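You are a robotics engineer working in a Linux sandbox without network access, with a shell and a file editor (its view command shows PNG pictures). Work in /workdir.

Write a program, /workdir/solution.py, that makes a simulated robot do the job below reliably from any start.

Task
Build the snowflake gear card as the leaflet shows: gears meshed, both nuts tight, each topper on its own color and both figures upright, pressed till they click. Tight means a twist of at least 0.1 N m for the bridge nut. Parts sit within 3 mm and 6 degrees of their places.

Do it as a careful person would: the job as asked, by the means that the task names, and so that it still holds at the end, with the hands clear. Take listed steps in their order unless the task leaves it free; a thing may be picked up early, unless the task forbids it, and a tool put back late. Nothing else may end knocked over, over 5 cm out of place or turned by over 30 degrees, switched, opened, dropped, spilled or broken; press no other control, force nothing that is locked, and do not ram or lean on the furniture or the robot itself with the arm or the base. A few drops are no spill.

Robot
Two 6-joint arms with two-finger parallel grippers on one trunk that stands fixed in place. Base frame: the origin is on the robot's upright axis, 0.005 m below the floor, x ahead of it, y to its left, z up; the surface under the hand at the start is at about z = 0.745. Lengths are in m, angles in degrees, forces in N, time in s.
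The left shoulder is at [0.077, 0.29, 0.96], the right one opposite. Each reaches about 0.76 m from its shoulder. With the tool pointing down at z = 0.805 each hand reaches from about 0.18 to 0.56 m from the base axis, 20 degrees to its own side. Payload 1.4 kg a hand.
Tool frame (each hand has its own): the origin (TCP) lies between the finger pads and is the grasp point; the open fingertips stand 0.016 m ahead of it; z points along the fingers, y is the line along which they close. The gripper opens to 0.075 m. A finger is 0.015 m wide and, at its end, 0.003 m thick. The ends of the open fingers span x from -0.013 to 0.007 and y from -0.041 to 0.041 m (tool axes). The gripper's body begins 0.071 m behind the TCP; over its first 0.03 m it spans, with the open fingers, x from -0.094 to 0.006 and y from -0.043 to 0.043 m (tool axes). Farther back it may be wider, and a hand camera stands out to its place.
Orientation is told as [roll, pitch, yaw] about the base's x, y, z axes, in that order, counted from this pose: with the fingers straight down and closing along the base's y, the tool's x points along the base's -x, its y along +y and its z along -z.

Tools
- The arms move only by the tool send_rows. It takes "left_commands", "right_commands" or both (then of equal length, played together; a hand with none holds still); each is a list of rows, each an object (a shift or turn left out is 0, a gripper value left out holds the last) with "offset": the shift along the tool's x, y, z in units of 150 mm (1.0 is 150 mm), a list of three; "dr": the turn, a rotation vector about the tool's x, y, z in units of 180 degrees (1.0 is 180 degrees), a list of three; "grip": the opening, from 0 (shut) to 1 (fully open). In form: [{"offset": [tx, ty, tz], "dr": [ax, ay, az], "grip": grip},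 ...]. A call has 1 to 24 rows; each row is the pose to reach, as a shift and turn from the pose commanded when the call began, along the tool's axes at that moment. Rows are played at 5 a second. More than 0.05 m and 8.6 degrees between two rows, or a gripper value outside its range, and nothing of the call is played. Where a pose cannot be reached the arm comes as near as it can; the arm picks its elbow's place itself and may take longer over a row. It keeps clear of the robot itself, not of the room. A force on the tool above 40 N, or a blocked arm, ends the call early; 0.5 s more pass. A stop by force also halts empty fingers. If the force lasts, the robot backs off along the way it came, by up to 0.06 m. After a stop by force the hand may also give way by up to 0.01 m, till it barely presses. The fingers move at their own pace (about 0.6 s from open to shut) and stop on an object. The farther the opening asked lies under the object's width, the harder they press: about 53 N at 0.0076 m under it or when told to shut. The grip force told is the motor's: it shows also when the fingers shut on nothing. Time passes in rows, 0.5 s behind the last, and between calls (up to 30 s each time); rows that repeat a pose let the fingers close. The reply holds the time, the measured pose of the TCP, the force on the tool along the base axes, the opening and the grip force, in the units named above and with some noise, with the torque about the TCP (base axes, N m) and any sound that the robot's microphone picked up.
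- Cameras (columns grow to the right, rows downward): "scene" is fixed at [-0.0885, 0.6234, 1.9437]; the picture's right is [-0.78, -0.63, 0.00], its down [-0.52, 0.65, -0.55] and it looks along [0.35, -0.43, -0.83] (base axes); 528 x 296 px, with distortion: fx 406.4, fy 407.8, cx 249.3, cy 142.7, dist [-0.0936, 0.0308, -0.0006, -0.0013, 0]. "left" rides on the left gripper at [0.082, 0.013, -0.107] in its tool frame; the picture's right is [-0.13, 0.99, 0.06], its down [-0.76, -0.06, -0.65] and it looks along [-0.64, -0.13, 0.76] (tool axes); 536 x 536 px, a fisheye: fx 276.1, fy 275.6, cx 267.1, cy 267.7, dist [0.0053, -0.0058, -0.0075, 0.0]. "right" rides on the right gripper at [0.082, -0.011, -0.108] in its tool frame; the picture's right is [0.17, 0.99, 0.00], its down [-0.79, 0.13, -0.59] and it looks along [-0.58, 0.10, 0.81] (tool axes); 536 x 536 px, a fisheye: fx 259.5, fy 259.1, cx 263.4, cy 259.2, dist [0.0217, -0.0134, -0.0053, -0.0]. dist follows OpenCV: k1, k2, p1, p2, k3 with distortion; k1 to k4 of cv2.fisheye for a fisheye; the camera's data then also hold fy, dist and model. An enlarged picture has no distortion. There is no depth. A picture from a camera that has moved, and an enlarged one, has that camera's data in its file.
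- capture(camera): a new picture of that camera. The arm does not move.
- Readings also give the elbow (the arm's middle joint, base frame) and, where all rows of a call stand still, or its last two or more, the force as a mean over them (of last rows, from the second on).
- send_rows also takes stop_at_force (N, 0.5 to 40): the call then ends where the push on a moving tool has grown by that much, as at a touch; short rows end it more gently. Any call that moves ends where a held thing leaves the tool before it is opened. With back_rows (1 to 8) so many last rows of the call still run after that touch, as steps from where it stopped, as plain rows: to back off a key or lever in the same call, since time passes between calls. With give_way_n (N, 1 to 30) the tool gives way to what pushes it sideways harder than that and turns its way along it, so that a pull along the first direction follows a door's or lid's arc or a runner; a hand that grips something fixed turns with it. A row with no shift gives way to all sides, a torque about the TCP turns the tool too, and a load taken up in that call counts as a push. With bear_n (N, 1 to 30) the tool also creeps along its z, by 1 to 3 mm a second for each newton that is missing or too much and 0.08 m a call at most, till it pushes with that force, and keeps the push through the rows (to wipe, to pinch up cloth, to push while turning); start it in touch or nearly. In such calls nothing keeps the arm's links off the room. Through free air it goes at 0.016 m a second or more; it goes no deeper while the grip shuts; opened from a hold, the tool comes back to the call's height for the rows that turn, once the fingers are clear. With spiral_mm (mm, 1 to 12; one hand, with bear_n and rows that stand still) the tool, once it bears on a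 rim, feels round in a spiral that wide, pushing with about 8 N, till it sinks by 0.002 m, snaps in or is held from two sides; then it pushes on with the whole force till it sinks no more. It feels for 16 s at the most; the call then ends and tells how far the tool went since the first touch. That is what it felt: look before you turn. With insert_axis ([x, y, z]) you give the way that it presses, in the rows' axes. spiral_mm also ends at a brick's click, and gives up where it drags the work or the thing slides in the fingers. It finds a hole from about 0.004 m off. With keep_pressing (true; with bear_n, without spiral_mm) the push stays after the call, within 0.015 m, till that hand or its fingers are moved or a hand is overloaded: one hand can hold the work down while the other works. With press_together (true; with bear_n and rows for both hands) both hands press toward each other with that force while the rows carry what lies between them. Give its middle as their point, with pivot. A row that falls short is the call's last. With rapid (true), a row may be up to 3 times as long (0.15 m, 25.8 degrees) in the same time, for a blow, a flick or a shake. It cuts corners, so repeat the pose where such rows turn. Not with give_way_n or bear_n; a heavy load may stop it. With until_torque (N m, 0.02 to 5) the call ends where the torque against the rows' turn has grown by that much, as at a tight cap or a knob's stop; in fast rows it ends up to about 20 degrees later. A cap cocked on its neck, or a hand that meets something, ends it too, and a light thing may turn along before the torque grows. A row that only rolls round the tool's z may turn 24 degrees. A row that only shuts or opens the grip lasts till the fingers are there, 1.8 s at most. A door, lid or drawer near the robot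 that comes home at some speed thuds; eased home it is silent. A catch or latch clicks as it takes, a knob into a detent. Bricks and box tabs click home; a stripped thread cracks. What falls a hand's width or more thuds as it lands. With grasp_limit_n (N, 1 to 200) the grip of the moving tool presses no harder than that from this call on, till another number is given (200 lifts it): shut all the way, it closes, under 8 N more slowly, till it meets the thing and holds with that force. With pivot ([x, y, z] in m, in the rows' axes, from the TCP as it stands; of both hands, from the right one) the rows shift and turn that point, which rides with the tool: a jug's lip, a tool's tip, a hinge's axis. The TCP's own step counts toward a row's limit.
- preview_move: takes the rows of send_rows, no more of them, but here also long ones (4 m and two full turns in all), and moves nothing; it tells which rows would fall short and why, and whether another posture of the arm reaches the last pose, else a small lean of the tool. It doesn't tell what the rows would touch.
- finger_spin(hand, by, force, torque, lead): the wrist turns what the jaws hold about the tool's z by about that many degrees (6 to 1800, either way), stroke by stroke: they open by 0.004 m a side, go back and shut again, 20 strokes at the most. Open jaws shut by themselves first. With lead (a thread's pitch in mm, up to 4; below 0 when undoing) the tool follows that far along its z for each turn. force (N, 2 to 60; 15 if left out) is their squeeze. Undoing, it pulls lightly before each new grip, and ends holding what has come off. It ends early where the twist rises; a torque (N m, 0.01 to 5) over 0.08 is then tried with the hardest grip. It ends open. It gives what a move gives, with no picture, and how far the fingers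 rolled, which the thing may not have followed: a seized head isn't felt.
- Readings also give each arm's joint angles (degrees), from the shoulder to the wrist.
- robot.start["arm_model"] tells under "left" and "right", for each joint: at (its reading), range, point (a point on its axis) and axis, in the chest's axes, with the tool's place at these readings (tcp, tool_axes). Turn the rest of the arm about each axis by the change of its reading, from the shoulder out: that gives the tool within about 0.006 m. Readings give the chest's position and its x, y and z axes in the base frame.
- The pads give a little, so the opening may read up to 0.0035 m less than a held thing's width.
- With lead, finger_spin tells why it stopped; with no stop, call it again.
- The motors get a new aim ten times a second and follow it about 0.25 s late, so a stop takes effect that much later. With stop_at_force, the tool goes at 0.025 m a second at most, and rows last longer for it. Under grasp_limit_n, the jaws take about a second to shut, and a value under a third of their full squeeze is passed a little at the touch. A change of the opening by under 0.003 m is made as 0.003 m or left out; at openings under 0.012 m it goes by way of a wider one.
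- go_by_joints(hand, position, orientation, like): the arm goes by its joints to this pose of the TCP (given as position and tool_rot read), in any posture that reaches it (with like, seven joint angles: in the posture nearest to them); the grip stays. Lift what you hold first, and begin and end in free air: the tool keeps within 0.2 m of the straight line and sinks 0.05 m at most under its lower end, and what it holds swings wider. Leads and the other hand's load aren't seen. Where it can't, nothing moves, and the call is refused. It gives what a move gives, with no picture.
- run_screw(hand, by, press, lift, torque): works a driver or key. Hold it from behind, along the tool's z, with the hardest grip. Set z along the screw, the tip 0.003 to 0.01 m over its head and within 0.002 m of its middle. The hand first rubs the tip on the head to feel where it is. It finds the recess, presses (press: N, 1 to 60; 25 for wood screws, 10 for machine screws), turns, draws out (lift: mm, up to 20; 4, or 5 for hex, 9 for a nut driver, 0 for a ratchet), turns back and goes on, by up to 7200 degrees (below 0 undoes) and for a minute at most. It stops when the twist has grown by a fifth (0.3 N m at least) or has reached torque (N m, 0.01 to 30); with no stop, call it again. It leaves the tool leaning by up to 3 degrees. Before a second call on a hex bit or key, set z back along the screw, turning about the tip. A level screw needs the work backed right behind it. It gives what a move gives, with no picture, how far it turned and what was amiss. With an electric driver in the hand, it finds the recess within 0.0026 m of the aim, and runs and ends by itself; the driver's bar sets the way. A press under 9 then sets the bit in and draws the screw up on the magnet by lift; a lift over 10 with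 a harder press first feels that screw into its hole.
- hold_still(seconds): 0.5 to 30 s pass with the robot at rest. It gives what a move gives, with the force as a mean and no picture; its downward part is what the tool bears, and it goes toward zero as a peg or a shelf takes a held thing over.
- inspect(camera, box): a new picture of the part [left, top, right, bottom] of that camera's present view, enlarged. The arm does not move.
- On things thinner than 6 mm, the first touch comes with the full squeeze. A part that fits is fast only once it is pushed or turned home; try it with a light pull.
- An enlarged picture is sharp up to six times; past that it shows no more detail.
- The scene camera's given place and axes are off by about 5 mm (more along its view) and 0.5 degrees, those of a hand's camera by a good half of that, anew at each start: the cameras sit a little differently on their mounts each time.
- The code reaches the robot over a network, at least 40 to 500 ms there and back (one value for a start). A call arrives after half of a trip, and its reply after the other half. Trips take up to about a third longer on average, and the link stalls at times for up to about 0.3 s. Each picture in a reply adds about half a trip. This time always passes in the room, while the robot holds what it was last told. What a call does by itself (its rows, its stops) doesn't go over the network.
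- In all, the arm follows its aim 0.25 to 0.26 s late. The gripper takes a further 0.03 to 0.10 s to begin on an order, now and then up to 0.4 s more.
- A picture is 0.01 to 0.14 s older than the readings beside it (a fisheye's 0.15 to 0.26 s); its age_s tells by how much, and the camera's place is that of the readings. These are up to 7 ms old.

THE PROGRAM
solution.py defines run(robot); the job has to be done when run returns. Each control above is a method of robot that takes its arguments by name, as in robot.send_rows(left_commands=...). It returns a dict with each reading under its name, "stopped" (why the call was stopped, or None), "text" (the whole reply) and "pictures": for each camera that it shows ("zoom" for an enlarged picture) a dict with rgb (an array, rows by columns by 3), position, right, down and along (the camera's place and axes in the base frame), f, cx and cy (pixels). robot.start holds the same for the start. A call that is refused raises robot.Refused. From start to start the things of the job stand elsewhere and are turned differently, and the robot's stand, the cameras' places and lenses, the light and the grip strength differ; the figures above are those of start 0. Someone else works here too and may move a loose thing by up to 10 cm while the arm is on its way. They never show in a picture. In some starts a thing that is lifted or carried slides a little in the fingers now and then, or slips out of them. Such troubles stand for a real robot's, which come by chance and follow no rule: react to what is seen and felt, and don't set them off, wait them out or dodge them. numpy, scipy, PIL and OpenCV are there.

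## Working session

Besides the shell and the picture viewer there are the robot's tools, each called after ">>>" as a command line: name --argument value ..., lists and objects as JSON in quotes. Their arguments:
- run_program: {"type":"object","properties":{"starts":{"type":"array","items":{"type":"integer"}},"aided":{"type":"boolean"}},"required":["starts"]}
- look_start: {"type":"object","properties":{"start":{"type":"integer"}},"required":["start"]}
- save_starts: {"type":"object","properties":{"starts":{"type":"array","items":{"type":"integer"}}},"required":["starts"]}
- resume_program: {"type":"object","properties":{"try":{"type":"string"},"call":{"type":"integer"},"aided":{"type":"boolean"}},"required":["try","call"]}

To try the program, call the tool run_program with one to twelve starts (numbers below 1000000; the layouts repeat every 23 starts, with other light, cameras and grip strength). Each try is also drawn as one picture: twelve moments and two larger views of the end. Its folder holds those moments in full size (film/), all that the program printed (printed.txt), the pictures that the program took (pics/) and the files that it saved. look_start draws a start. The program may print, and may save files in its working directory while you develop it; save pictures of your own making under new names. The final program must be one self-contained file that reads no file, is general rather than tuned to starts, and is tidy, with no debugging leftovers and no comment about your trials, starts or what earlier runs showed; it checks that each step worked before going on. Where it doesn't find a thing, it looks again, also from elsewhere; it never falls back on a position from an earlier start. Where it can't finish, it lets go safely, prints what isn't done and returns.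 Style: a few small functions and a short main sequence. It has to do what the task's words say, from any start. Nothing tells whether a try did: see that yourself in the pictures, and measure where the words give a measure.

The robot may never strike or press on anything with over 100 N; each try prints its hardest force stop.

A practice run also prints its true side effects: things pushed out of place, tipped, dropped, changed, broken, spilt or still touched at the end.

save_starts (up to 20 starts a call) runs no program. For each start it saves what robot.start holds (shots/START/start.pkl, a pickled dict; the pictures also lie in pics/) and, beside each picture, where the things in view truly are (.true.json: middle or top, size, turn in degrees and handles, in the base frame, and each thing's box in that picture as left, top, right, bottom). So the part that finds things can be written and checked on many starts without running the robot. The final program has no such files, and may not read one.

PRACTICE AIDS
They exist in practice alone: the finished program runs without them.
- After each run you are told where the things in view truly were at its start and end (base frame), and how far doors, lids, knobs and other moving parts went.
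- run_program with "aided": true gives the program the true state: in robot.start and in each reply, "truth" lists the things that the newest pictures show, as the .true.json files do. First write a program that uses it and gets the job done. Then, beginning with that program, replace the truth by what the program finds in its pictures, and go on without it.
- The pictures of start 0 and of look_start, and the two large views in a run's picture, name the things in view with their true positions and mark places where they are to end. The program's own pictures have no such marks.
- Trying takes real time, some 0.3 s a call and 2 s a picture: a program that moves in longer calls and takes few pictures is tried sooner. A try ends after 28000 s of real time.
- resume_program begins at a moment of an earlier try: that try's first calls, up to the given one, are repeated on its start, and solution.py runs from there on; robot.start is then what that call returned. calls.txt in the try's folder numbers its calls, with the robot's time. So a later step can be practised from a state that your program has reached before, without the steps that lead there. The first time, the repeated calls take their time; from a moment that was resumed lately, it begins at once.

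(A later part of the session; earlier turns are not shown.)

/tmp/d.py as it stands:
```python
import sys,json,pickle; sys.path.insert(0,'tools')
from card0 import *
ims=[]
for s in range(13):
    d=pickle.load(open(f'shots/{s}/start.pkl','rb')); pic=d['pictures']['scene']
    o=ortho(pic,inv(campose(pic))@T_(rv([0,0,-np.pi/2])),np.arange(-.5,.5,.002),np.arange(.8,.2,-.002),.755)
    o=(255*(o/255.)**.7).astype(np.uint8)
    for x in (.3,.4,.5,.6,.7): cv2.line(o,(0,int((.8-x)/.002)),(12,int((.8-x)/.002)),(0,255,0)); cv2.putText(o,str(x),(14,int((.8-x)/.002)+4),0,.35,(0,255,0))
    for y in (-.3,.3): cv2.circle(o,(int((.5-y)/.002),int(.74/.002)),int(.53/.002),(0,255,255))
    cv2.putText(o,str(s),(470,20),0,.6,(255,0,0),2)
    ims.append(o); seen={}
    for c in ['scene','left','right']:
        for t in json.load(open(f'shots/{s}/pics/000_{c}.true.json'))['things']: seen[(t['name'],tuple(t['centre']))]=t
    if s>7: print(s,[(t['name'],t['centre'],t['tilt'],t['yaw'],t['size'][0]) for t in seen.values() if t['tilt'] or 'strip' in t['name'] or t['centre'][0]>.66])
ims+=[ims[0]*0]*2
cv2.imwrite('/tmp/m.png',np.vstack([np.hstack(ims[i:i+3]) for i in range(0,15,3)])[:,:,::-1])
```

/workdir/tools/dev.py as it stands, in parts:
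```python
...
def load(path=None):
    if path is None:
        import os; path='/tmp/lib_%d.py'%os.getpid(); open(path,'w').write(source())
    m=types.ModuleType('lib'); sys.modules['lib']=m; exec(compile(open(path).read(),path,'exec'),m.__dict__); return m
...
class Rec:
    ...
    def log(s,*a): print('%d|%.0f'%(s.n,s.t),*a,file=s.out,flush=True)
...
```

View /tmp/m.png

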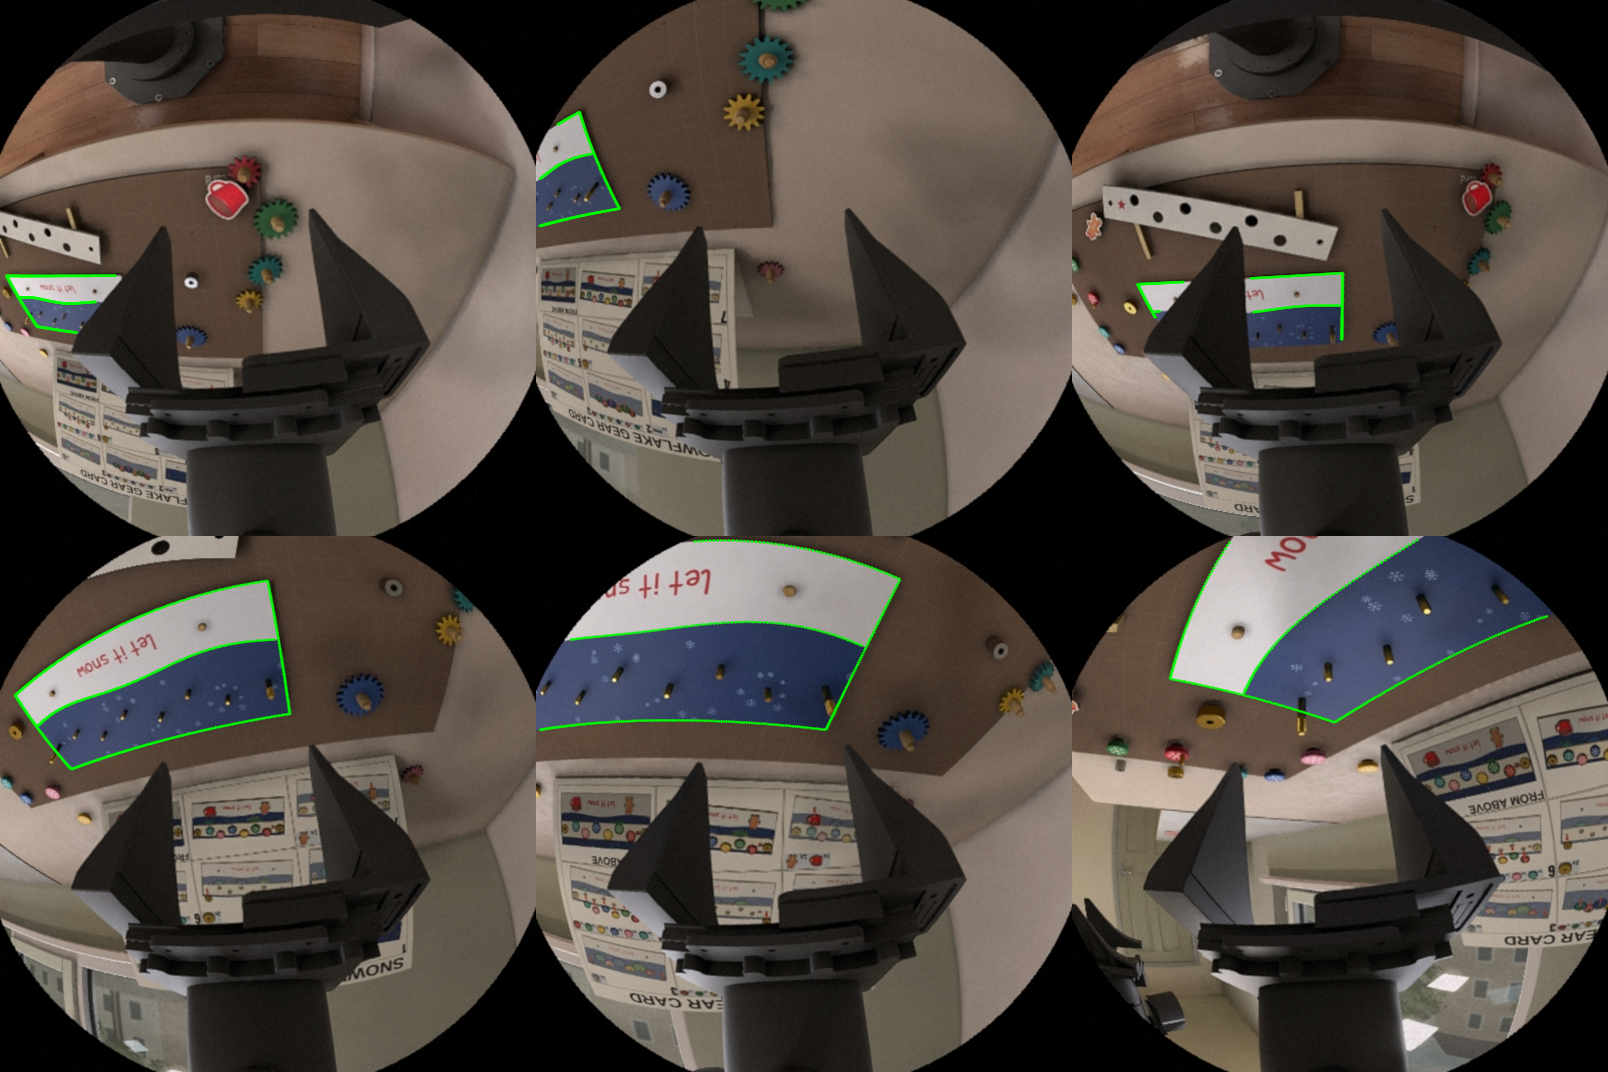

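```bash
cd /workdir && ls -la . src tools && cat src/a_core.py
```

```text
.:
total 36
drwxr-xr-x  8 agent agent 4096 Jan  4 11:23 .
drwxr-xr-x 22 root  root  4096 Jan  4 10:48 ..
drwxr-xr-x  2 agent agent 4096 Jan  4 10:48 pics
drwxr-xr-x 23 agent agent 4096 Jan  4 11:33 runs
drwxr-xr-x 15 agent agent 4096 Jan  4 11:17 shots
-rw-r--r--  1 agent agent 2787 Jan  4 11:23 solution.py
drwxr-xr-x  2 agent agent 4096 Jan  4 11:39 src
drwxr-xr-x  3 agent agent 4096 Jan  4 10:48 start0
drwxr-xr-x  3 agent agent 4096 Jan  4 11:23 tools

src:
total 40
drwxr-xr-x 2 agent agent 4096 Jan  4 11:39 .
drwxr-xr-x 8 agent agent 4096 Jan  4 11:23 ..
-rw-r--r-- 1 agent agent 9279 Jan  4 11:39 a_core.py
-rw-r--r-- 1 agent agent 8811 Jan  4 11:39 b_vision.py
-rw-r--r-- 1 agent agent 1673 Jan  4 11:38 c_kit.py
-rw-r--r-- 1 agent agent 2471 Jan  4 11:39 d_calib.py

tools:
total 32
drwxr-xr-x 3 agent agent 4096 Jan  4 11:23 .
drwxr-xr-x 8 agent agent 4096 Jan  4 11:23 ..
drwxr-xr-x 2 agent agent 4096 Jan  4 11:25 __pycache__
-rw-r--r-- 1 agent agent 2586 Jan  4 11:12 card0.py
-rw-r--r-- 1 agent agent 3755 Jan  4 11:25 dev.py
-rw-r--r-- 1 agent agent 1870 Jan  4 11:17 kin.py
-rw-r--r-- 1 agent agent  679 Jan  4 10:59 mont.py
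-rw-r--r-- 1 agent agent 2608 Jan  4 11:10 vis0.py
"""Builds the snowflake gear card.

Robot poses are in millimetres and radians. The kit is described in its own units (the card is
220 units long); how many millimetres a unit has is measured at the start.
"""
import itertools

import cv2
import numpy as np
from numpy.linalg import inv, norm
from scipy import ndimage, optimize
from scipy.spatial.transform import Rotation

DEG = np.pi / 180
X, Y, Z = np.eye(3)


class Trouble(Exception):
    """A step did not work out."""


# ---------------------------------------------------------------- geometry

def frame(shift=(0, 0, 0), turn=(0, 0, 0)):
    pose = np.eye(4)
    pose[:3, :3] = cv2.Rodrigues(np.array(turn, float))[0]
    pose[:3, 3] = shift
    return pose


def apply(pose, points):
    return np.asarray(points, float) @ pose[:3, :3].T + pose[:3, 3]


def rotvec(pose):
    return Rotation.from_matrix(pose[:3, :3]).as_rotvec()


def yaw(pose):
    return np.arctan2(pose[1, 0] - pose[0, 1], pose[0, 0] + pose[1, 1])


def tilt(pose):
    return np.arccos(min(1, pose[2, 2]))


def wrap(angle, period=2 * np.pi):
    return (angle + period / 2) % period - period / 2


def between(a, b, share):
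    """The pose that share of the straight way from a to b."""
    step = inv(a) @ b
    return a @ frame(step[:3, 3] * share, rotvec(step) * share)


def hand_pose(point, heading, lean):
    """Jaws level, the camera looking along heading, the fingers leaning that way by lean."""
    return frame(point, Z * heading) @ frame(turn=Y * (np.pi - lean))


# ---------------------------------------------------------------- arms

LINKS = [((0, 0, 0), Z), ((20, 0, 0), Y), ((0, 0, 264), Y), ((245, 0, 60), Y), ((0, 0, -73.9), X), ((0, 0, 0), Z)]
TOOL = frame((-44.5, 0, -166.4), Y * np.pi)
JOINT_RANGE = np.array([[-140, -85, -55, -175, -85, -116], [140, 110, 83, -3, 85, 116]]) * DEG
STIFFNESS = np.array([80, 80, 80, 10, 10, 10]) * 1e3      # N mm per radian
FRICTION = np.array([.25, .8, .45, .36, .35, .32]) * DEG  # how far a joint trails its command
SAG = np.array([0, .1, .05, .04, 0, 0]) * DEG


class Arm:
    """One arm. `q` are the joints as read, `aim` as commanded; `pose` is where the hand truly is."""

    def __init__(self, robot, name):
        self.robot, self.name = robot, name
        self.side = 1 if name == "left" else -1
        self.shoulder = np.array([60, 300 * self.side, 960.])
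        self.errors = np.zeros((3, 6))                    # per joint: offset, flex, backlash
        self.slack = np.zeros(6)
        self.q = self.aim = self.joints(self.read_pose(robot.start))
        self.in_step = False
        self.read(robot.start)
        self.mount = self.told_mount = inv(self.read_pose(robot.start)) @ camera_pose(robot.start["pictures"][name])

    def chain(self, q):
        """The hand's pose and Jacobian at joints q."""
        pose, points, axes = frame(self.shoulder), [], []
        for (shift, axis), angle in zip(LINKS, q):
            pose = pose @ frame(shift, axis * angle)
            points.append(pose[:3, 3])
            axes.append(pose[:3, :3] @ axis)
        pose = pose @ TOOL
        return pose, np.c_[np.cross(axes, pose[:3, 3] - points), axes].T

    def joints(self, pose):
        """The joints that give a pose; NaN beyond the arm's length."""
        wrist = pose @ inv(TOOL)
        x, y, z = wrist[:3, 3] - self.shoulder
        swing = np.arctan2(y, x)
        m = (frame(turn=-Z * swing) @ wrist)[:3, :3]
        pitch = np.arctan2(m[0, 2], m[2, 2])
        out, up = np.hypot(x, y) - 20 + 73.9 * np.sin(pitch), z + 73.9 * np.cos(pitch)
        fore = np.hypot(245, 60)
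        cosine = (out ** 2 + up ** 2 - 264 ** 2 - fore ** 2) / (2 * 264 * fore)
        bend = np.arccos(cosine) if abs(cosine) < 1 else np.nan
        lift = np.arctan2(out, up) - np.arctan2(fore * np.sin(bend), 264 + fore * cosine)
        elbow = bend - np.arctan2(245, 60)
        return np.array([swing, lift, elbow, pitch - lift - elbow, -np.arcsin(m[1, 2]), np.arctan2(m[1, 0], m[1, 1])])

    def error_terms(self, q, slack):
        """What each joint's offset, flex under the hand's weight and backlash are multiplied by."""
        pose, jacobian = self.chain(q)
        lever = -jacobian.T @ np.r_[Z, np.cross(pose[:3, :3] @ (-40, 0, -120), Z)] / 500
        return np.array([np.ones(6), lever, slack])

    def true_pose(self, q):
        return self.chain(q + (self.errors * self.error_terms(q, self.slack)).sum(0))[0]

    @property
    def pose(self):
        return self.true_pose(self.q)

    def solve(self, pose):
        """The joint readings at which the hand is truly at a pose."""
        q = self.joints(pose)
        return q - (self.errors * self.error_terms(q, self.slack)).sum(0) if np.isfinite(q).all() else q

    def margin(self, pose):
        """How far the joints stay from their limits at a pose; negative where it is out of reach."""
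        q = self.solve(pose)
        return np.nan_to_num(np.min([q - JOINT_RANGE[0], JOINT_RANGE[1] - q]), nan=-1)

    def read_pose(self, reply):
        turn = Rotation.from_euler("xyz", reply[self.name + "_tool_rot"], degrees=True).as_rotvec()
        return frame(np.multiply(reply[self.name + "_position"], 1000), turn) @ frame(turn=Y * np.pi)

    def note(self, pose):
        q = self.joints(pose)
        self.q, self.slack = q, np.clip(self.slack + (q - self.q) / (.2 * DEG), -1, 1)

    def read(self, reply):
        self.note(self.read_pose(reply))
        self.reply, self.width = reply, reply[self.name + "_gripper_width"] * 1000
        return reply

    def resync(self, aim):
        """Commands an absolute pose, so that the commanded pose is known again."""
        pose = self.chain(aim)[0]
        angles = Rotation.from_matrix((pose @ frame(turn=Y * np.pi))[:3, :3]).as_euler("xyz", degrees=True)
        self.read(self.robot.go_by_joints(hand=self.name, position=(pose[:3, 3] / 1000).tolist(),
                                          orientation=angles.tolist()))
        self.aim, self.in_step = aim, True

    def play(self, aims, opening=None, **options):
        """Commands the joint aims, five a second."""
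        for first in range(0, len(aims), 24):
            batch, origin = aims[first:first + 24], inv(self.chain(self.aim)[0])
            steps = [origin @ self.chain(aim)[0] for aim in batch]
            grip = {} if opening is None else {"grip": float(np.clip(opening / 75, 0, 1))}
            rows = [{"offset": (s[:3, 3] / 150).round(9).tolist(), "dr": (rotvec(s) / np.pi).round(9).tolist(), **grip}
                    for s in steps]
            reply = self.read(self.robot.send_rows(**{self.name + "_commands": rows}, **options))
            self.aim = batch[-1]
            if reply["stopped"]:
                self.aim, self.in_step = self.q, False
                raise Trouble(reply["stopped"])

    def follow(self, path, push=(0, 0, 0), rest=1, **options):
        """Runs through joint readings, leading each joint by its friction and pushing with a force (N)."""
        aims, last, lead = [], self.q, np.zeros(6)
        for n, q in enumerate(path):
            lead = np.clip(lead + (q - last) / (.03 * DEG), -1, 1)
            load = self.chain(q)[1][:3].T @ push / STIFFNESS * (n + 1) / len(path)
            aims.append(q + lead * FRICTION - SAG + load)
            last = q
        if not np.isfinite(aims).all():
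            raise Trouble("out of reach")
        self.play(aims + aims[-1:] * rest, **options)

    def swing(self, pose, **options):
        """Goes to a pose through free air, all joints together."""
        q = self.solve(pose)
        if not np.isfinite(q).all():
            raise Trouble("out of reach")
        speed = np.abs([self.chain(self.q + (q - self.q) * s)[1] @ (q - self.q) for s in (0, .5, 1)]).max(0)
        count = int(max(norm(speed[:3]) / 24, norm(speed[3:]) / (4.5 * DEG))) + 2
        self.follow([self.q + (q - self.q) * s for s in eased(count)], **options)

    def glide(self, pose, pace=8, **options):
        """Goes to a pose along a straight line, by about pace mm a row."""
        here = self.pose
        step = inv(here) @ pose
        count = int(max(norm(step[:3, 3]) / pace, norm(rotvec(step)) / (4 * DEG))) + 2
        shift = self.q - self.solve(here)
        self.follow([self.solve(between(here, pose, s)) + shift for s in eased(count)], **options)

    def shot(self, picture):
        self.note(camera_pose(picture) @ inv(self.told_mount))
        return Shot(picture, self)

    def look(self):
        return self.shot(self.robot.capture(camera=self.name)["pictures"][self.name])

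    def zoom(self, point, radius):
        """An enlarged picture of what lies within radius of a point."""
        lens = Shot(self.robot.start["pictures"][self.name], self)
        centre = apply(inv(lens.pose), point)
        pixels = lens.project(centre + radius * np.array([X, -X, Y, -Y]))
        half = np.clip(np.ptp(pixels, axis=0).max() / 2, 45, 200)
        middle = np.clip(pixels.mean(0), half, np.array(lens.rgb.shape[1::-1]) - half - 1)
        box = np.r_[middle - half, middle + half].astype(int).tolist()
        return self.shot(self.robot.inspect(camera=self.name, box=box)["pictures"]["zoom"])


def eased(count):
    return (1 - np.cos(np.arange(1, count + 1) * np.pi / count)) / 2
```

```bash
cd /workdir && cat src/b_vision.py src/c_kit.py src/d_calib.py
```

```text
# ---------------------------------------------------------------- pictures

FINGER = np.array([(7, -.5, 15), (-3, -.5, 15), (7, 3, 15), (-3, 3, 15), (7, 23, -53), (7, 0, -70),
                   (-60, 0, -60), (-60, 12, -60)])


def camera_pose(picture):
    axes = np.array([picture["right"], picture["down"], picture["along"]]).T
    return frame(np.multiply(picture["position"], 1000), Rotation.from_matrix(axes).as_rotvec())


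class Shot:
    """A picture from a hand camera, with the arm's state when it was taken."""

    def __init__(self, picture, arm):
        self.arm, self.q, self.width = arm, arm.q, arm.width
        self.terms = arm.error_terms(arm.q, arm.slack)
        self.rgb = picture["rgb"]
        self.focal = np.array([picture["f"], picture.get("fy", picture["f"])])
        self.centre = np.array([picture["cx"], picture["cy"]])
        self.bend = np.r_[picture["dist"][::-1], 1] if picture.get("model") == "fisheye" else None
        self.clear = None

    @property
    def pose(self):
        return self.arm.chain(self.q + (self.arm.errors * self.terms).sum(0))[0] @ self.arm.mount

    def project(self, points):
        """Pixels of points given in the camera's frame."""
        if self.bend is None:
            return points[..., :2] / np.maximum(points[..., 2:], 1) * self.focal + self.centre
        off_axis = norm(points[..., :2], axis=-1, keepdims=True) + 1e-9
        angle = np.minimum(np.arctan2(off_axis, points[..., 2:]), 1.4)
        return points[..., :2] / off_axis * angle * np.polyval(self.bend, angle ** 2) * self.focal + self.centre

    def shows(self, pixels):
        """Which pixels lie in the picture and not on the hand itself."""
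        if self.clear is None:
            self.clear = self.unhidden()
        column, row = np.moveaxis(np.clip(pixels, 0, np.array(self.clear.shape[::-1]) - 1).round().astype(int), -1, 0)
        return self.clear[row, column] > 0

    def unhidden(self):
        clear = np.zeros(self.rgb.shape[:2], np.uint8)
        clear[1:-1, 1:-1] = 1
        if self.bend is not None:
            rows, columns = np.indices(clear.shape)
            clear[np.hypot(columns - self.centre[0], rows - self.centre[1]) > 1.06 * self.focal[0]] = 0
        solids = [(FINGER + Y * self.width / 2) * (1, side, 1) for side in (1, -1)]
        for solid in solids + [list(itertools.product((7, -94), (55, -55), (-66, -160)))]:
            pixels = self.project(apply(inv(self.arm.mount), solid))
            cv2.fillConvexPoly(clear, cv2.convexHull(pixels.astype(np.int32)), 0)
        return cv2.erode(clear, np.ones((7, 7), np.uint8))

    def colours(self, pixels):
        return cv2.remap(self.rgb, pixels.astype(np.float32), None, cv2.INTER_CUBIC,
                         borderMode=cv2.BORDER_REPLICATE).astype(np.float32)

    def flattened(self, plane, xs, ys):
        """The picture laid onto a plane (a pose in the camera's frame), and where that is seen."""
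        pixels = self.project(apply(plane, np.stack(np.meshgrid(xs, ys, 0), -1)[:, :, 0]))
        return self.colours(pixels), self.shows(pixels)


# ---------------------------------------------------------------- edge models
# An edge sample is a row of: point, direction along the edge, and the way the colour changes across
# it from its left to its right as the camera sees it (zero where any change will do).

ANY, DARKER = (0, 0, 0), (-.58, -.58, -.58)


def polyline(corners, z=0, change=ANY, step=1.0, closed=True):
    corners = np.array(corners, float)
    if corners.shape[1] == 2:
        corners = np.c_[corners, np.full(len(corners), z)]
    samples = []
    for a, b in list(zip(corners, np.roll(corners, -1, 0)))[:None if closed else -1]:
        count = max(1, round(norm(b - a) / step))
        samples += [np.r_[a + (b - a) * (n + .5) / count, (b - a) / norm(b - a), change] for n in range(count)]
    return np.array(samples)


def circle(radius, z, change=ANY, centre=(0, 0), step=1.0):
    angles = np.linspace(0, 2 * np.pi, int(2 * np.pi * radius / step), endpoint=False)
    c, s, zero = np.cos(angles), np.sin(angles), 0 * angles
    return np.c_[centre[0] + radius * c, centre[1] + radius * s, zero + z, -s, c, zero, np.tile(change, (len(c), 1))]


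def flanks(post, eye):
    """The two upright outlines of a cylinder (x, y, radius, foot, top) seen from eye."""
    x, y, radius, foot, top = post
    toward = np.arctan2(eye[1] - y, eye[0] - x)
    spread = np.arccos(min(1, radius / np.hypot(eye[0] - x, eye[1] - y)))
    return np.array([(x + radius * np.cos(a), y + radius * np.sin(a), z, 0, 0, 1, *ANY)
                     for a in (toward - spread, toward + spread) for z in np.arange(foot + .5, top, .8)]).reshape(-1, 9)


def behind(points, posts, eye):
    """Which points the cylinders hide from eye."""
    hidden = np.zeros(len(points), bool)
    ray = eye - points
    for x, y, radius, foot, top in posts:
        low, high = ((level - points[:, 2]) / np.maximum(ray[:, 2], 1e-6) for level in (foot, top))
        offset = points[:, :2] - (x, y)
        nearest = np.clip(-(offset * ray[:, :2]).sum(1) / (ray[:, :2] ** 2).sum(1), np.maximum(low, 0), high)
        hidden |= (high > 1e-4) & (norm(offset + nearest[:, None] * ray[:, :2], axis=1) < radius - .05)
    return hidden


class Shape:
    """Edge samples, cylinders whose outlines count as edges too, and cylinders that only hide."""

    def __init__(self, edges, posts=(), covers=()):
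        self.edges, self.posts, self.covers = np.vstack(edges), list(posts), list(covers)

    def seen_from(self, eye):
        samples = np.vstack([self.edges] + [flanks(post, eye) for post in self.posts])
        return samples[~behind(samples[:, :3], self.posts + self.covers, eye)]


def find_edges(shot, pose, samples, reach):
    """Searches across each sample, up to reach pixels.

    Returns the edge's pixel, its normal, its strength, and how much it brightens along the normal (-1 to 1).
    """
    pixels = shot.project(apply(pose, samples[:, :3]))
    along = shot.project(apply(pose, samples[:, :3] + .01 * samples[:, 3:6])) - pixels
    normals = along[:, ::-1] * (-1, 1) / (norm(along, axis=1, keepdims=True) + 1e-12)
    steps = np.arange(-reach - 3, reach + 3.1, .5)
    profile = shot.colours(pixels[:, None] + steps[:, None] * normals[:, None])
    slope = ndimage.gaussian_filter1d(profile, 1.8, axis=1, order=1)
    change, rows = samples[:, None, 6:], np.arange(len(samples))
    response = np.where(change.any(2), (slope * change).sum(2), norm(slope, axis=2))
    peaks = np.maximum(response, 0) * (response == ndimage.maximum_filter1d(response, 3, axis=1))
    best = np.argmax((np.sqrt(peaks) * np.exp(-(steps / reach) ** 2 / 2))[:, 5:-5], 1) + 5
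    a, b, c = (response[rows, best + n] for n in (-1, 0, 1))
    found = steps[best] + np.clip((a - c) / (a - 2 * b + c - 1e-9), -1, 1) / 4
    before, after = (profile[rows, best + n].mean(1) + 10 for n in (-5, 5))
    return pixels + found[:, None] * normals, normals, peaks[rows, best], (after - before) / (after + before)


def fit(shot, shape, pose, unit, reaches, spread=(50, 50, 50, 1, 1, 1), own_hand=False):
    """Moves a shape's pose (in the camera's frame) onto the picture's edges.

    spread tells how far the pose given may be off along and about its own axes. Bright areas bleed into
    dark ones; by how much is fitted too. Returns the pose and the share of the edges in view that were met.
    """
    first, size, bleed = pose, np.diag([unit, unit, unit, 1]), 0
    prior, sharp = 1 / np.square([*spread, .5]), .5 if shot.bend is not None else 1.
    for reach in reaches:
        samples = shape.seen_from(inv(pose)[:3, 3] / unit)
        samples = samples[shot.shows(shot.project(apply(pose @ size, samples[:, :3]))) | own_hand]
        if len(samples) < 20:
            return first, 0
        edge, normals, strength, rise = find_edges(shot, pose @ size, samples, reach)
        points = samples[:, :3] * unit

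        def misses(shift=0):
            return ((shot.project(apply(pose, points + shift)) - edge) * normals).sum(1) - (bleed + .3) * rise

        pull = np.stack([misses(.01 * axis) - misses() for axis in (X, Y, Z)], 1) / .01
        jacobian = np.c_[pull, np.cross(points, pull), -rise]
        for width in (reach, reach / 2, max(reach / 4, sharp)):
            miss, moved = misses(), inv(first) @ pose
            weight = np.clip(strength / 4, 0, 1) / (1 + (miss / width) ** 2) ** 2 / (sharp + reach / 4) ** 2
            step = np.linalg.solve(jacobian.T * weight @ jacobian + np.diag(prior),
                                   -jacobian.T @ (weight * miss) - prior * np.r_[moved[:3, 3], rotvec(moved), bleed])
            pose, bleed = pose @ frame(step[:3], step[3:6]), bleed + step[6]
    return pose, np.mean((np.abs(misses()) < sharp) & (strength > 1))


# ---------------------------------------------------------------- the kit, in its own units

def snow_line(u):
    return -10.5 + 3.15 * np.cos(u * 3 * np.pi / 220)


def card_edges():
    rim = polyline([(-110, -52.57), (110, -52.57), (110, 52.57), (-110, 52.57)], change=DARKER, step=1.5)
    rim[rim[:, 1] > -10.5, 6:] = (.7, 0, -.7)
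    u = np.linspace(108, -108, 140)
    return [rim, polyline(np.c_[u, snow_line(u)], change=(-.7, -.7, 0), step=2, closed=False)]


def card_guess(shot, unit):
    """Where the card's blue sky over white snow best matches the picture (camera's frame)."""
    xs, ys, height = np.arange(250, 800, 3), np.arange(-350, 350, 3), 755
    flat, seen = shot.flattened(inv(shot.pose) @ frame(Z * height), xs, ys)
    red, green, blue = np.moveaxis(np.log(flat + 4), 2, 0)
    sky = np.clip((blue - red - .05) / .1, 0, 1) * seen
    snow = np.clip((green - 4.5) / .4, 0, 1) * (red - green < .12) * (1 - sky) * seen
    x, y = np.meshgrid(*[np.arange(-60, 61) * 3 / unit] * 2)
    matches = []
    for angle in np.arange(-120, -59, 3) * DEG:
        u, v = x * np.cos(angle) + y * np.sin(angle), y * np.cos(angle) - x * np.sin(angle)
        inside, near = (abs(u) < 110) & (abs(v) < 52.57), (abs(u) < 125) & (abs(v) < 65)
        score = sum(cv2.filter2D(image, -1, np.float32(2 * (inside & area) - near), borderType=cv2.BORDER_CONSTANT)
                    for image, area in ((sky, v > snow_line(u)), (snow, v < snow_line(u))))
        _, best, _, (column, row) = cv2.minMaxLoc(score)
        matches.append((best, xs[column], ys[row], angle))
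    _, x, y, angle = max(matches)
    return inv(shot.pose) @ frame((x, y, height), Z * angle)


# ---------------------------------------------------------------- calibration

FINGER_OUTLINE = [[(6.5, 21.2, -46.7), (6.5, 9.5, -18.7)], [(6.5, 6.6, -8.7), (6.5, 3, 11.3)],
                  [(6.5, 2.2, 13.9), (6.5, 1, 13.9)], [(4.5, .1, 14.3), (-.5, .1, 14.3)],
                  [(-4.5, -.7, 11.3), (-29.5, -.65, -22.7)]]
USUAL_ERRORS = np.array([[0, -1, -.5, 0, 0, 0], [0, .9, 1.1, 1.2, 1.8, 0], [-.17, 0, 0, 0, -.07, -.05]]) * DEG
ERROR_SPREAD = np.array([[1, .7, .7, 3, 2, 2], [.1, .4, .5, .6, .6, .1], [.03, .03, .03, .05, .03, .03]]) * DEG


def find_fingers(arm, shots):
    """Corrects the camera's place on the hand by the open fingers, which stand still in all pictures."""
    blend = Shot(arm.robot.start["pictures"][arm.name], arm)
    blend.rgb = np.mean([shot.rgb for shot in shots], 0).astype(np.uint8)
    fingers = Shape([polyline((np.add(line, Y * arm.width / 2) * (1, side, 1))[::side], change=np.negative(DARKER),
                              step=norm(np.subtract(*line)) / 14, closed=False)
                     for line in FINGER_OUTLINE for side in (1, -1)])
    fits = [fit(blend, fingers, frame(shift) @ inv(arm.told_mount), 1, (14, 10, 6, 4, 2, 2), (6, 6, 6, 1e-4, 1e-4, 1e-4), True)
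            for shift in itertools.product((-4, 4), (-4, 0, 4), [0])]
    arm.mount = inv(max(fits, key=lambda found: found[1])[0])


def solve_errors(arms, views, unit):
    """Fits the arms' errors, the card's pose and its size to views (shot, card's pose in the camera's frame)."""
    mounts, card = [arm.mount for arm in arms], views[0][0].pose @ views[0][1]

    def misses(x):
        for arm, mount, own in zip(arms, mounts, x[5:].reshape(len(arms), -1)):
            arm.errors = USUAL_ERRORS + ERROR_SPREAD * own[:18].reshape(3, 6)
            arm.mount = frame(turn=own[18:] * .3 * DEG) @ mount
        gaps = [inv(frame(card[:3, 3] + x[:3], Z * (yaw(card) + x[3] * DEG))) @ shot.pose
                @ frame(seen[:3, 3] * x[4] / 100) @ seen for shot, seen in views]
        return np.concatenate([np.r_[gap[:3, 3] / .5, rotvec(gap) / (.12 * DEG)] for gap in gaps] + [x[5:]])

    x = np.zeros(5 + 21 * len(arms))
    for loss, scale in (("soft_l1", 10), ("cauchy", 2.5)):
        x = optimize.least_squares(misses, x, loss=loss, f_scale=scale, max_nfev=12).x
    errors = norm(misses(x)[:6 * len(views)].reshape(-1, 6)[:, :3], axis=1) * .5
    return frame(card[:3, 3] + x[:3], Z * (yaw(card) + x[3] * DEG)), unit * (1 + x[4] / 100), errors
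```

```bash
cd /workdir && cat tools/dev.py && cat solution.py && ls runs shots
```

```text
import sys,pickle,glob,types,cv2,time,traceback,numpy as np
cv2.setNumThreads(1)
np.set_printoptions(suppress=True,linewidth=220,precision=2)
def source(): return ''.join(open(f).read() for f in sorted(glob.glob('/workdir/src/[a-z]_*.py'))).rstrip()+'\n'
def load(path=None):
    if path is None:
        import os; path='/tmp/lib_%d.py'%os.getpid(); open(path,'w').write(source())
    m=types.ModuleType('lib'); sys.modules['lib']=m; exec(compile(open(path).read(),path,'exec'),m.__dict__); return m
def pack(r):
    r=dict(r)
    if r.get('pictures'): r['pictures']={k:dict(p,rgb=cv2.imencode('.png',p['rgb'],[cv2.IMWRITE_PNG_COMPRESSION,1])[1].tobytes()) for k,p in r['pictures'].items()}
    return r
def unpack(r):
    r=dict(r)
    if r.get('pictures'): r['pictures']={k:dict(p,rgb=cv2.imdecode(np.frombuffer(p['rgb'],np.uint8),1)) for k,p in r['pictures'].items()}
    return r
class Rec:
    def __init__(s,robot):
        s.robot=robot; s.start=robot.start; s.Refused=robot.Refused; s.f=open('rec.pkl','wb'); s.n=0; s.tag=None; s.t=0
        pickle.dump(('start',{},pack(robot.start),None),s.f); s.out=open('log.txt','w')
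    def log(s,*a): print('%d|%.0f'%(s.n,s.t),*a,file=s.out,flush=True)
    def __getattr__(s,name):
        def call(**kw):
            s.n+=1
            try: r=getattr(s.robot,name)(**kw)
            except s.Refused as e:
                pickle.dump((name,kw,{'refused':str(e)},s.tag),s.f); s.log('REFUSED',name,e); raise
            s.t=r.get('time_s',s.t)
            pickle.dump((name,kw,pack(r),s.tag),s.f); s.f.flush()
            if name not in('preview_move','capture','inspect'):
                for l in r['text'].split('\n'):
                    if not l.startswith(('left_','right_','time_s','chest','left joints allow','right joints allow')): s.log('TEXT',l)
            return r
        return call
def records(run):
    f=open(f'/workdir/runs/{run}/rec.pkl','rb')
    while 1:
        try: yield pickle.load(f)
        except (EOFError,pickle.UnpicklingError): return
class Fake:
    class Refused(Exception): pass
    def __init__(s,start): s.start=unpack(start)
def shots(L,run,want=lambda tag:True):
    """yield (n, tag, arm, shot or None, reply)"""
    it=records(run); robot=Fake(next(it)[2]); arms={h:L.Arm(robot,h) for h in('left','right')}
    for n,(name,kw,r,tag) in enumerate(it,1):
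        h=kw.get('camera') or kw.get('hand') or ('left' if 'left_commands' in kw else 'right')
        if h not in arms: continue
        a=arms[h]
        if h+'_position' in r: a.read(r)
        if r.get('pictures') and want(tag): yield n,tag,a,a.shot(list(unpack(r)['pictures'].values())[0]),r
def draw(L,shot,shape,pose,unit,img=None,s=2,col=(0,255,0),mask=True):
    if img is None: img=cv2.resize(shot.rgb,None,fx=s,fy=s,interpolation=cv2.INTER_CUBIC)
    S=shape.seen_from(np.linalg.inv(pose)[:3,3]/unit); px=shot.project(L.apply(pose,S[:,:3]*unit))
    for p in px[shot.shows(px)|(not mask)]: cv2.circle(img,tuple(int(v) for v in np.clip((p+.5)*s-.5,-1e4,1e4)*8),6,col,-1,cv2.LINE_AA,3)
    return img
def sheet(ims,cols,path='/tmp/m.png',size=None):
    ims=[np.clip(i,0,255).astype(np.uint8) for i in ims]
    if size: ims=[cv2.resize(i,(size,int(size*i.shape[0]/i.shape[1])),interpolation=cv2.INTER_AREA) for i in ims]
    h=max(i.shape[0] for i in ims); w=max(i.shape[1] for i in ims); M=np.zeros((h*((len(ims)+cols-1)//cols),w*cols,3),np.uint8)
    for k,i in enumerate(ims): M[k//cols*h:k//cols*h+i.shape[0],k%cols*w:k%cols*w+i.shape[1]]=i if i.ndim==3 else i[...,None]
    cv2.imwrite(path,M[...,::-1])
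def text(img,t,y=14,sc=.5):
    img=np.ascontiguousarray(img); cv2.putText(img,str(t),(2,y),0,sc,(0,0,0),3,cv2.LINE_AA); cv2.putText(img,str(t),(2,y),0,sc,(255,255,0),1,cv2.LINE_AA); return img
import sys; sys.path.insert(0,'/workdir/tools')
from dev import *
def run(robot):
    L=load(); R=Rec(robot); D=L.DEG; hp=L.hand_pose; inv=np.linalg.inv
    arms=[L.Arm(R,h) for h in('left','right')]; card=L.Shape(L.card_edges()); moves=[]
    k=[t['size'][0] for t in robot.start['truth'] if 'strip' in t['name']][0]/.22
    play=L.Arm.play
    def logged(a,aims,*b,**o):
        q=a.q; play(a,aims,*b,**o); moves.append((a.name,R.tag,q,a.aim,a.q))
    L.Arm.play=logged
    for a in arms: a.resync(a.solve(hp((300,a.side*400,950),0,0)))
    for a in arms:
        s=a.side; C=None
        for n,(p,h,l) in enumerate([((300,s*330,900),0,0),((500,s*350,900),0,15),((300,s*100,900),0,0),((500,s*100,900),-s*10,18),((440,s*60,920),-s*25,20)]):
            R.tag=('survey',n); a.swing(hp(p,h*D,l*D)); shot=a.look()
        T,sc=L.fit(shot,card,L.card_guess(shot,k),k,(24,16,12,8,4,2,2)); C=shot.pose@T; R.log(a.name,sc,C[:3,3])
        for n,(u,v,z,dh,l) in enumerate([(-90,10,80,0,15),(-60,10,80,40,25),(-40,10,220,0,20),(-30,0,80,-40,30),(0,15,65,0,35),(40,0,90,20,35),(70,5,70,-10,42),(-60,-20,120,-70,10),(-70,-20,150,60,0),(-80,15,60,0,35)]):
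            p=L.apply(C,(u*s*k,v*k,0))+(0,0,z); d=p-a.shoulder; R.tag=('cal',n)
            while a.margin(hp(p,np.arctan2(d[1],d[0])+dh*s*D,l*D))<.02: p[:2]-=d[:2]*.02
            a.swing(hp(p,np.arctan2(d[1],d[0])+dh*s*D,l*D)); shot=a.look()
            T,sc=max((L.fit(shot,card,T0,k,(24,16,12,8,4,2,2)) for T0 in(inv(shot.pose)@C,L.card_guess(shot,k))),key=lambda f:f[1])
            if sc>.5: C=shot.pose@T
            R.log(n,sc,C[:3,3])
            if n in(4,9):
                for m,(u,v) in enumerate([(-15,20),(15,20)] if n==4 else [(-98,20),(-68,20),(-66,-31)]):
                    R.tag=('pin',n,m); a.zoom(L.apply(C,(u*s*k,v*k,8)),25)
        p=L.apply(C,(-40*s*k,-35*k,0)); d=p-a.shoulder; h=np.arctan2(d[1],d[0]); R.tag=('shut',)
        a.swing(hp(p+(0,0,45),h,25*D),opening=0,rest=3); shot=a.look()
        T,sc=L.fit(shot,card,inv(shot.pose)@C,k,(24,16,12,8,4,2,2)); C=shot.pose@T
        R.tag=('touch',); a.glide(hp(L.apply(C,(-40*s*k,-35*k,9)),h,25*D),pace=4); shot=a.look()
        T,sc=L.fit(shot,card,inv(shot.pose)@C,k,(24,16,12,8,4,2,2)); R.log('touch',sc,(inv(T)@inv(a.mount))[:3,3])
        R.tag=('touchzoom',); a.zoom(L.apply(a.pose,(0,0,10)),20)
        R.tag=('up',); a.glide(hp(p+(0,0,60),h,25*D),opening=75); a.look()
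        rng=np.random.default_rng(int(k*1000)+s)
        for n in range(14):
            dq=np.zeros(6); dq[[[0],[3,4,5]][n%2]]=1; dq*=rng.normal(0,.3*D if n%2==0 else .6*D,6)
            R.tag=('fine',dq); a.follow([a.q+dq]); a.look()
        R.tag=('park',); a.glide(L.frame((0,0,60))@a.pose,pace=20); a.swing(hp((300,a.side*400,950),0,0))
    pickle.dump(moves,open('moves.pkl','wb'))
runs:
002_start0
003_start0
004_start0
005_start0
005_start1
005_start2
006_start0
006_start1
006_start2
007_start0
008_start0
012_start0
012_start1
012_start10
012_start11
012_start2
012_start3
012_start4
012_start6
012_start7
012_start8

shots:
0
1
10
11
12
2
3
4
5
6
7
8
9
```

View /workdir/start0/pics/000_scene.png

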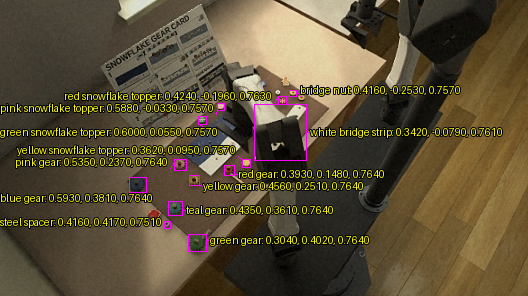

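```bash
cd /workdir && cat > /tmp/t1.py <<'E'
import sys; sys.path.insert(0,'/workdir/tools')
from dev import *
lg=pickle.load(open('runs/007_start0/log.pkl','rb'))
print(type(lg),len(lg)); print([type(x) for x in lg[:3]])
x=lg[0]
print(x.keys() if isinstance(x,dict) else [type(y) for y in x])
E
python /tmp/t1.py; cat shots/0/pics/*scene.true.json | head -60; ls runs/007_start0 runs/007_start0/pics | head -80
```

```text
<class 'dict'> 2
{"time_s": 0.0, "things": [{"name": "red gear", "centre": [0.393, 0.148, 0.764], "size": [0.035, 0.035, 0.026], "yaw": 86.0, "tilt": 0, "foot_top_z": [0.751, 0.777], "box": [224, 165, 234, 175]}, {"name": "green gear", "centre": [0.304, 0.402, 0.764], "size": [0.051, 0.052, 0.026], "yaw": 102.0, "tilt": 0, "foot_top_z": [0.751, 0.777], "box": [188, 234, 206, 251]}, {"name": "yellow gear", "centre": [0.456, 0.251, 0.764], "size": [0.038, 0.038, 0.026], "yaw": 113.0, "tilt": 0, "foot_top_z": [0.751, 0.777], "box": [189, 175, 199, 185]}, {"name": "blue gear", "centre": [0.593, 0.381, 0.764], "size": [0.054, 0.054, 0.026], "yaw": 57.0, "tilt": 0, "foot_top_z": [0.751, 0.777], "box": [129, 177, 146, 192]}, {"name": "pink gear", "centre": [0.535, 0.237, 0.764], "size": [0.04, 0.041, 0.026], "yaw": 17.0, "tilt": 0, "foot_top_z": [0.751, 0.777], "box": [174, 159, 186, 170]}, {"name": "teal gear", "centre": [0.435, 0.361, 0.764], "size": [0.046, 0.046, 0.026], "yaw": -36.0, "tilt": 0, "foot_top_z": [0.751, 0.777], "box": [168, 201, 182, 215]}, {"name": "steel spacer", "centre": [0.416, 0.417, 0.751], "size": [0.017, 0.017, 0.013], "yaw": -76.0, "tilt": 0, "foot_top_z": [0.745, 0.758], "box": [164, 221, 170, 228]}, {"name": "steel spacer", "centre": [0.462, -0.218, 0.757], "size": [0.017, 0.017, 0.013], "yaw": -163.0, "tilt": 0, "foot_top_z": [0.751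, 0.763]}, {"name": "white bridge strip", "centre": [0.342, -0.079, 0.761], "size": [0.296, 0.044, 0.004], "yaw": -84.0, "tilt": 3, "foot_top_z": [0.751, 0.77], "box": [254, 104, 306, 160]}, {"name": "red snowflake topper", "centre": [0.424, -0.196, 0.763], "size": [0.029, 0.029, 0.024], "yaw": -26.0, "tilt": 0, "foot_top_z": [0.751, 0.774], "box": [278, 96, 286, 104]}, {"name": "green snowflake topper", "centre": [0.6, 0.055, 0.757], "size": [0.029, 0.029, 0.012], "yaw": -173.0, "tilt": 0, "foot_top_z": [0.751, 0.763], "box": [198, 116, 206, 124]}, {"name": "yellow snowflake topper", "centre": [0.362, 0.095, 0.757], "size": [0.029, 0.029, 0.012], "yaw": -108.0, "tilt": 0, "foot_top_z": [0.751, 0.763], "box": [242, 159, 250, 167]}, {"name": "blue snowflake topper", "centre": [0.535, -0.215, 0.757], "size": [0.029, 0.029, 0.012], "yaw": 169.0, "tilt": 0, "foot_top_z": [0.751, 0.763]}, {"name": "pink snowflake topper", "centre": [0.588, -0.033, 0.757], "size": [0.029, 0.029, 0.012], "yaw": 84.0, "tilt": 0, "foot_top_z": [0.751, 0.763], "box": [217, 103, 224, 110]}, {"name": "teal snowflake topper", "centre": [0.601, -0.239, 0.757], "size": [0.029, 0.029, 0.012], "yaw": -85.0, "tilt": 0, "foot_top_z": [0.751, 0.763]}, {"name": "bridge nut", "centre": [0.416, -0.253, 0.757], "size": [0.025, 0.025, 0.013], "yaw": -5.0, "tilt": 0, "foot_top_z": [0.751, 0.763], "box": [289, 90, 296, 96]}]}runs/007_start0:
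calls.txt
film
film.png
log.pkl
log.txt
pics
printed.txt
solution.py

runs/007_start0/pics:
000_left.json
000_left.png
000_right.json
000_right.png
000_scene.json
000_scene.png
005_left.json
005_left.png
006_zoom.json
006_zoom.png
008_left.json
008_left.png
009_zoom.json
009_zoom.png
011_left.json
011_left.png
012_zoom.json
012_zoom.png
015_left.json
015_left.png
016_zoom.json
016_zoom.png
018_left.json
018_left.png
019_zoom.json
019_zoom.png
021_left.json
021_left.png
022_zoom.json
022_zoom.png
025_left.json
025_left.png
026_zoom.json
026_zoom.png
028_left.json
028_left.png
029_zoom.json
029_zoom.png
033_right.json
033_right.png
034_zoom.json
034_zoom.png
036_right.json
036_right.png
037_zoom.json
037_zoom.png
039_right.json
039_right.png
040_zoom.json
040_zoom.png
043_right.json
043_right.png
044_zoom.json
044_zoom.png
046_right.json
046_right.png
047_zoom.json
047_zoom.png
049_right.json
049_right.png
050_zoom.json
050_zoom.png
053_right.json
053_right.png
054_zoom.json
054_zoom.png
056_right.json
056_right.png
057_zoom.jsonTraceback (most recent call last):
  File "/tmp/t1.py", line 4, in <module>
    print(type(lg),len(lg)); print([type(x) for x in lg[:3]])
                                                     ~~^^^^
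KeyError: slice(None, 3, None)
```

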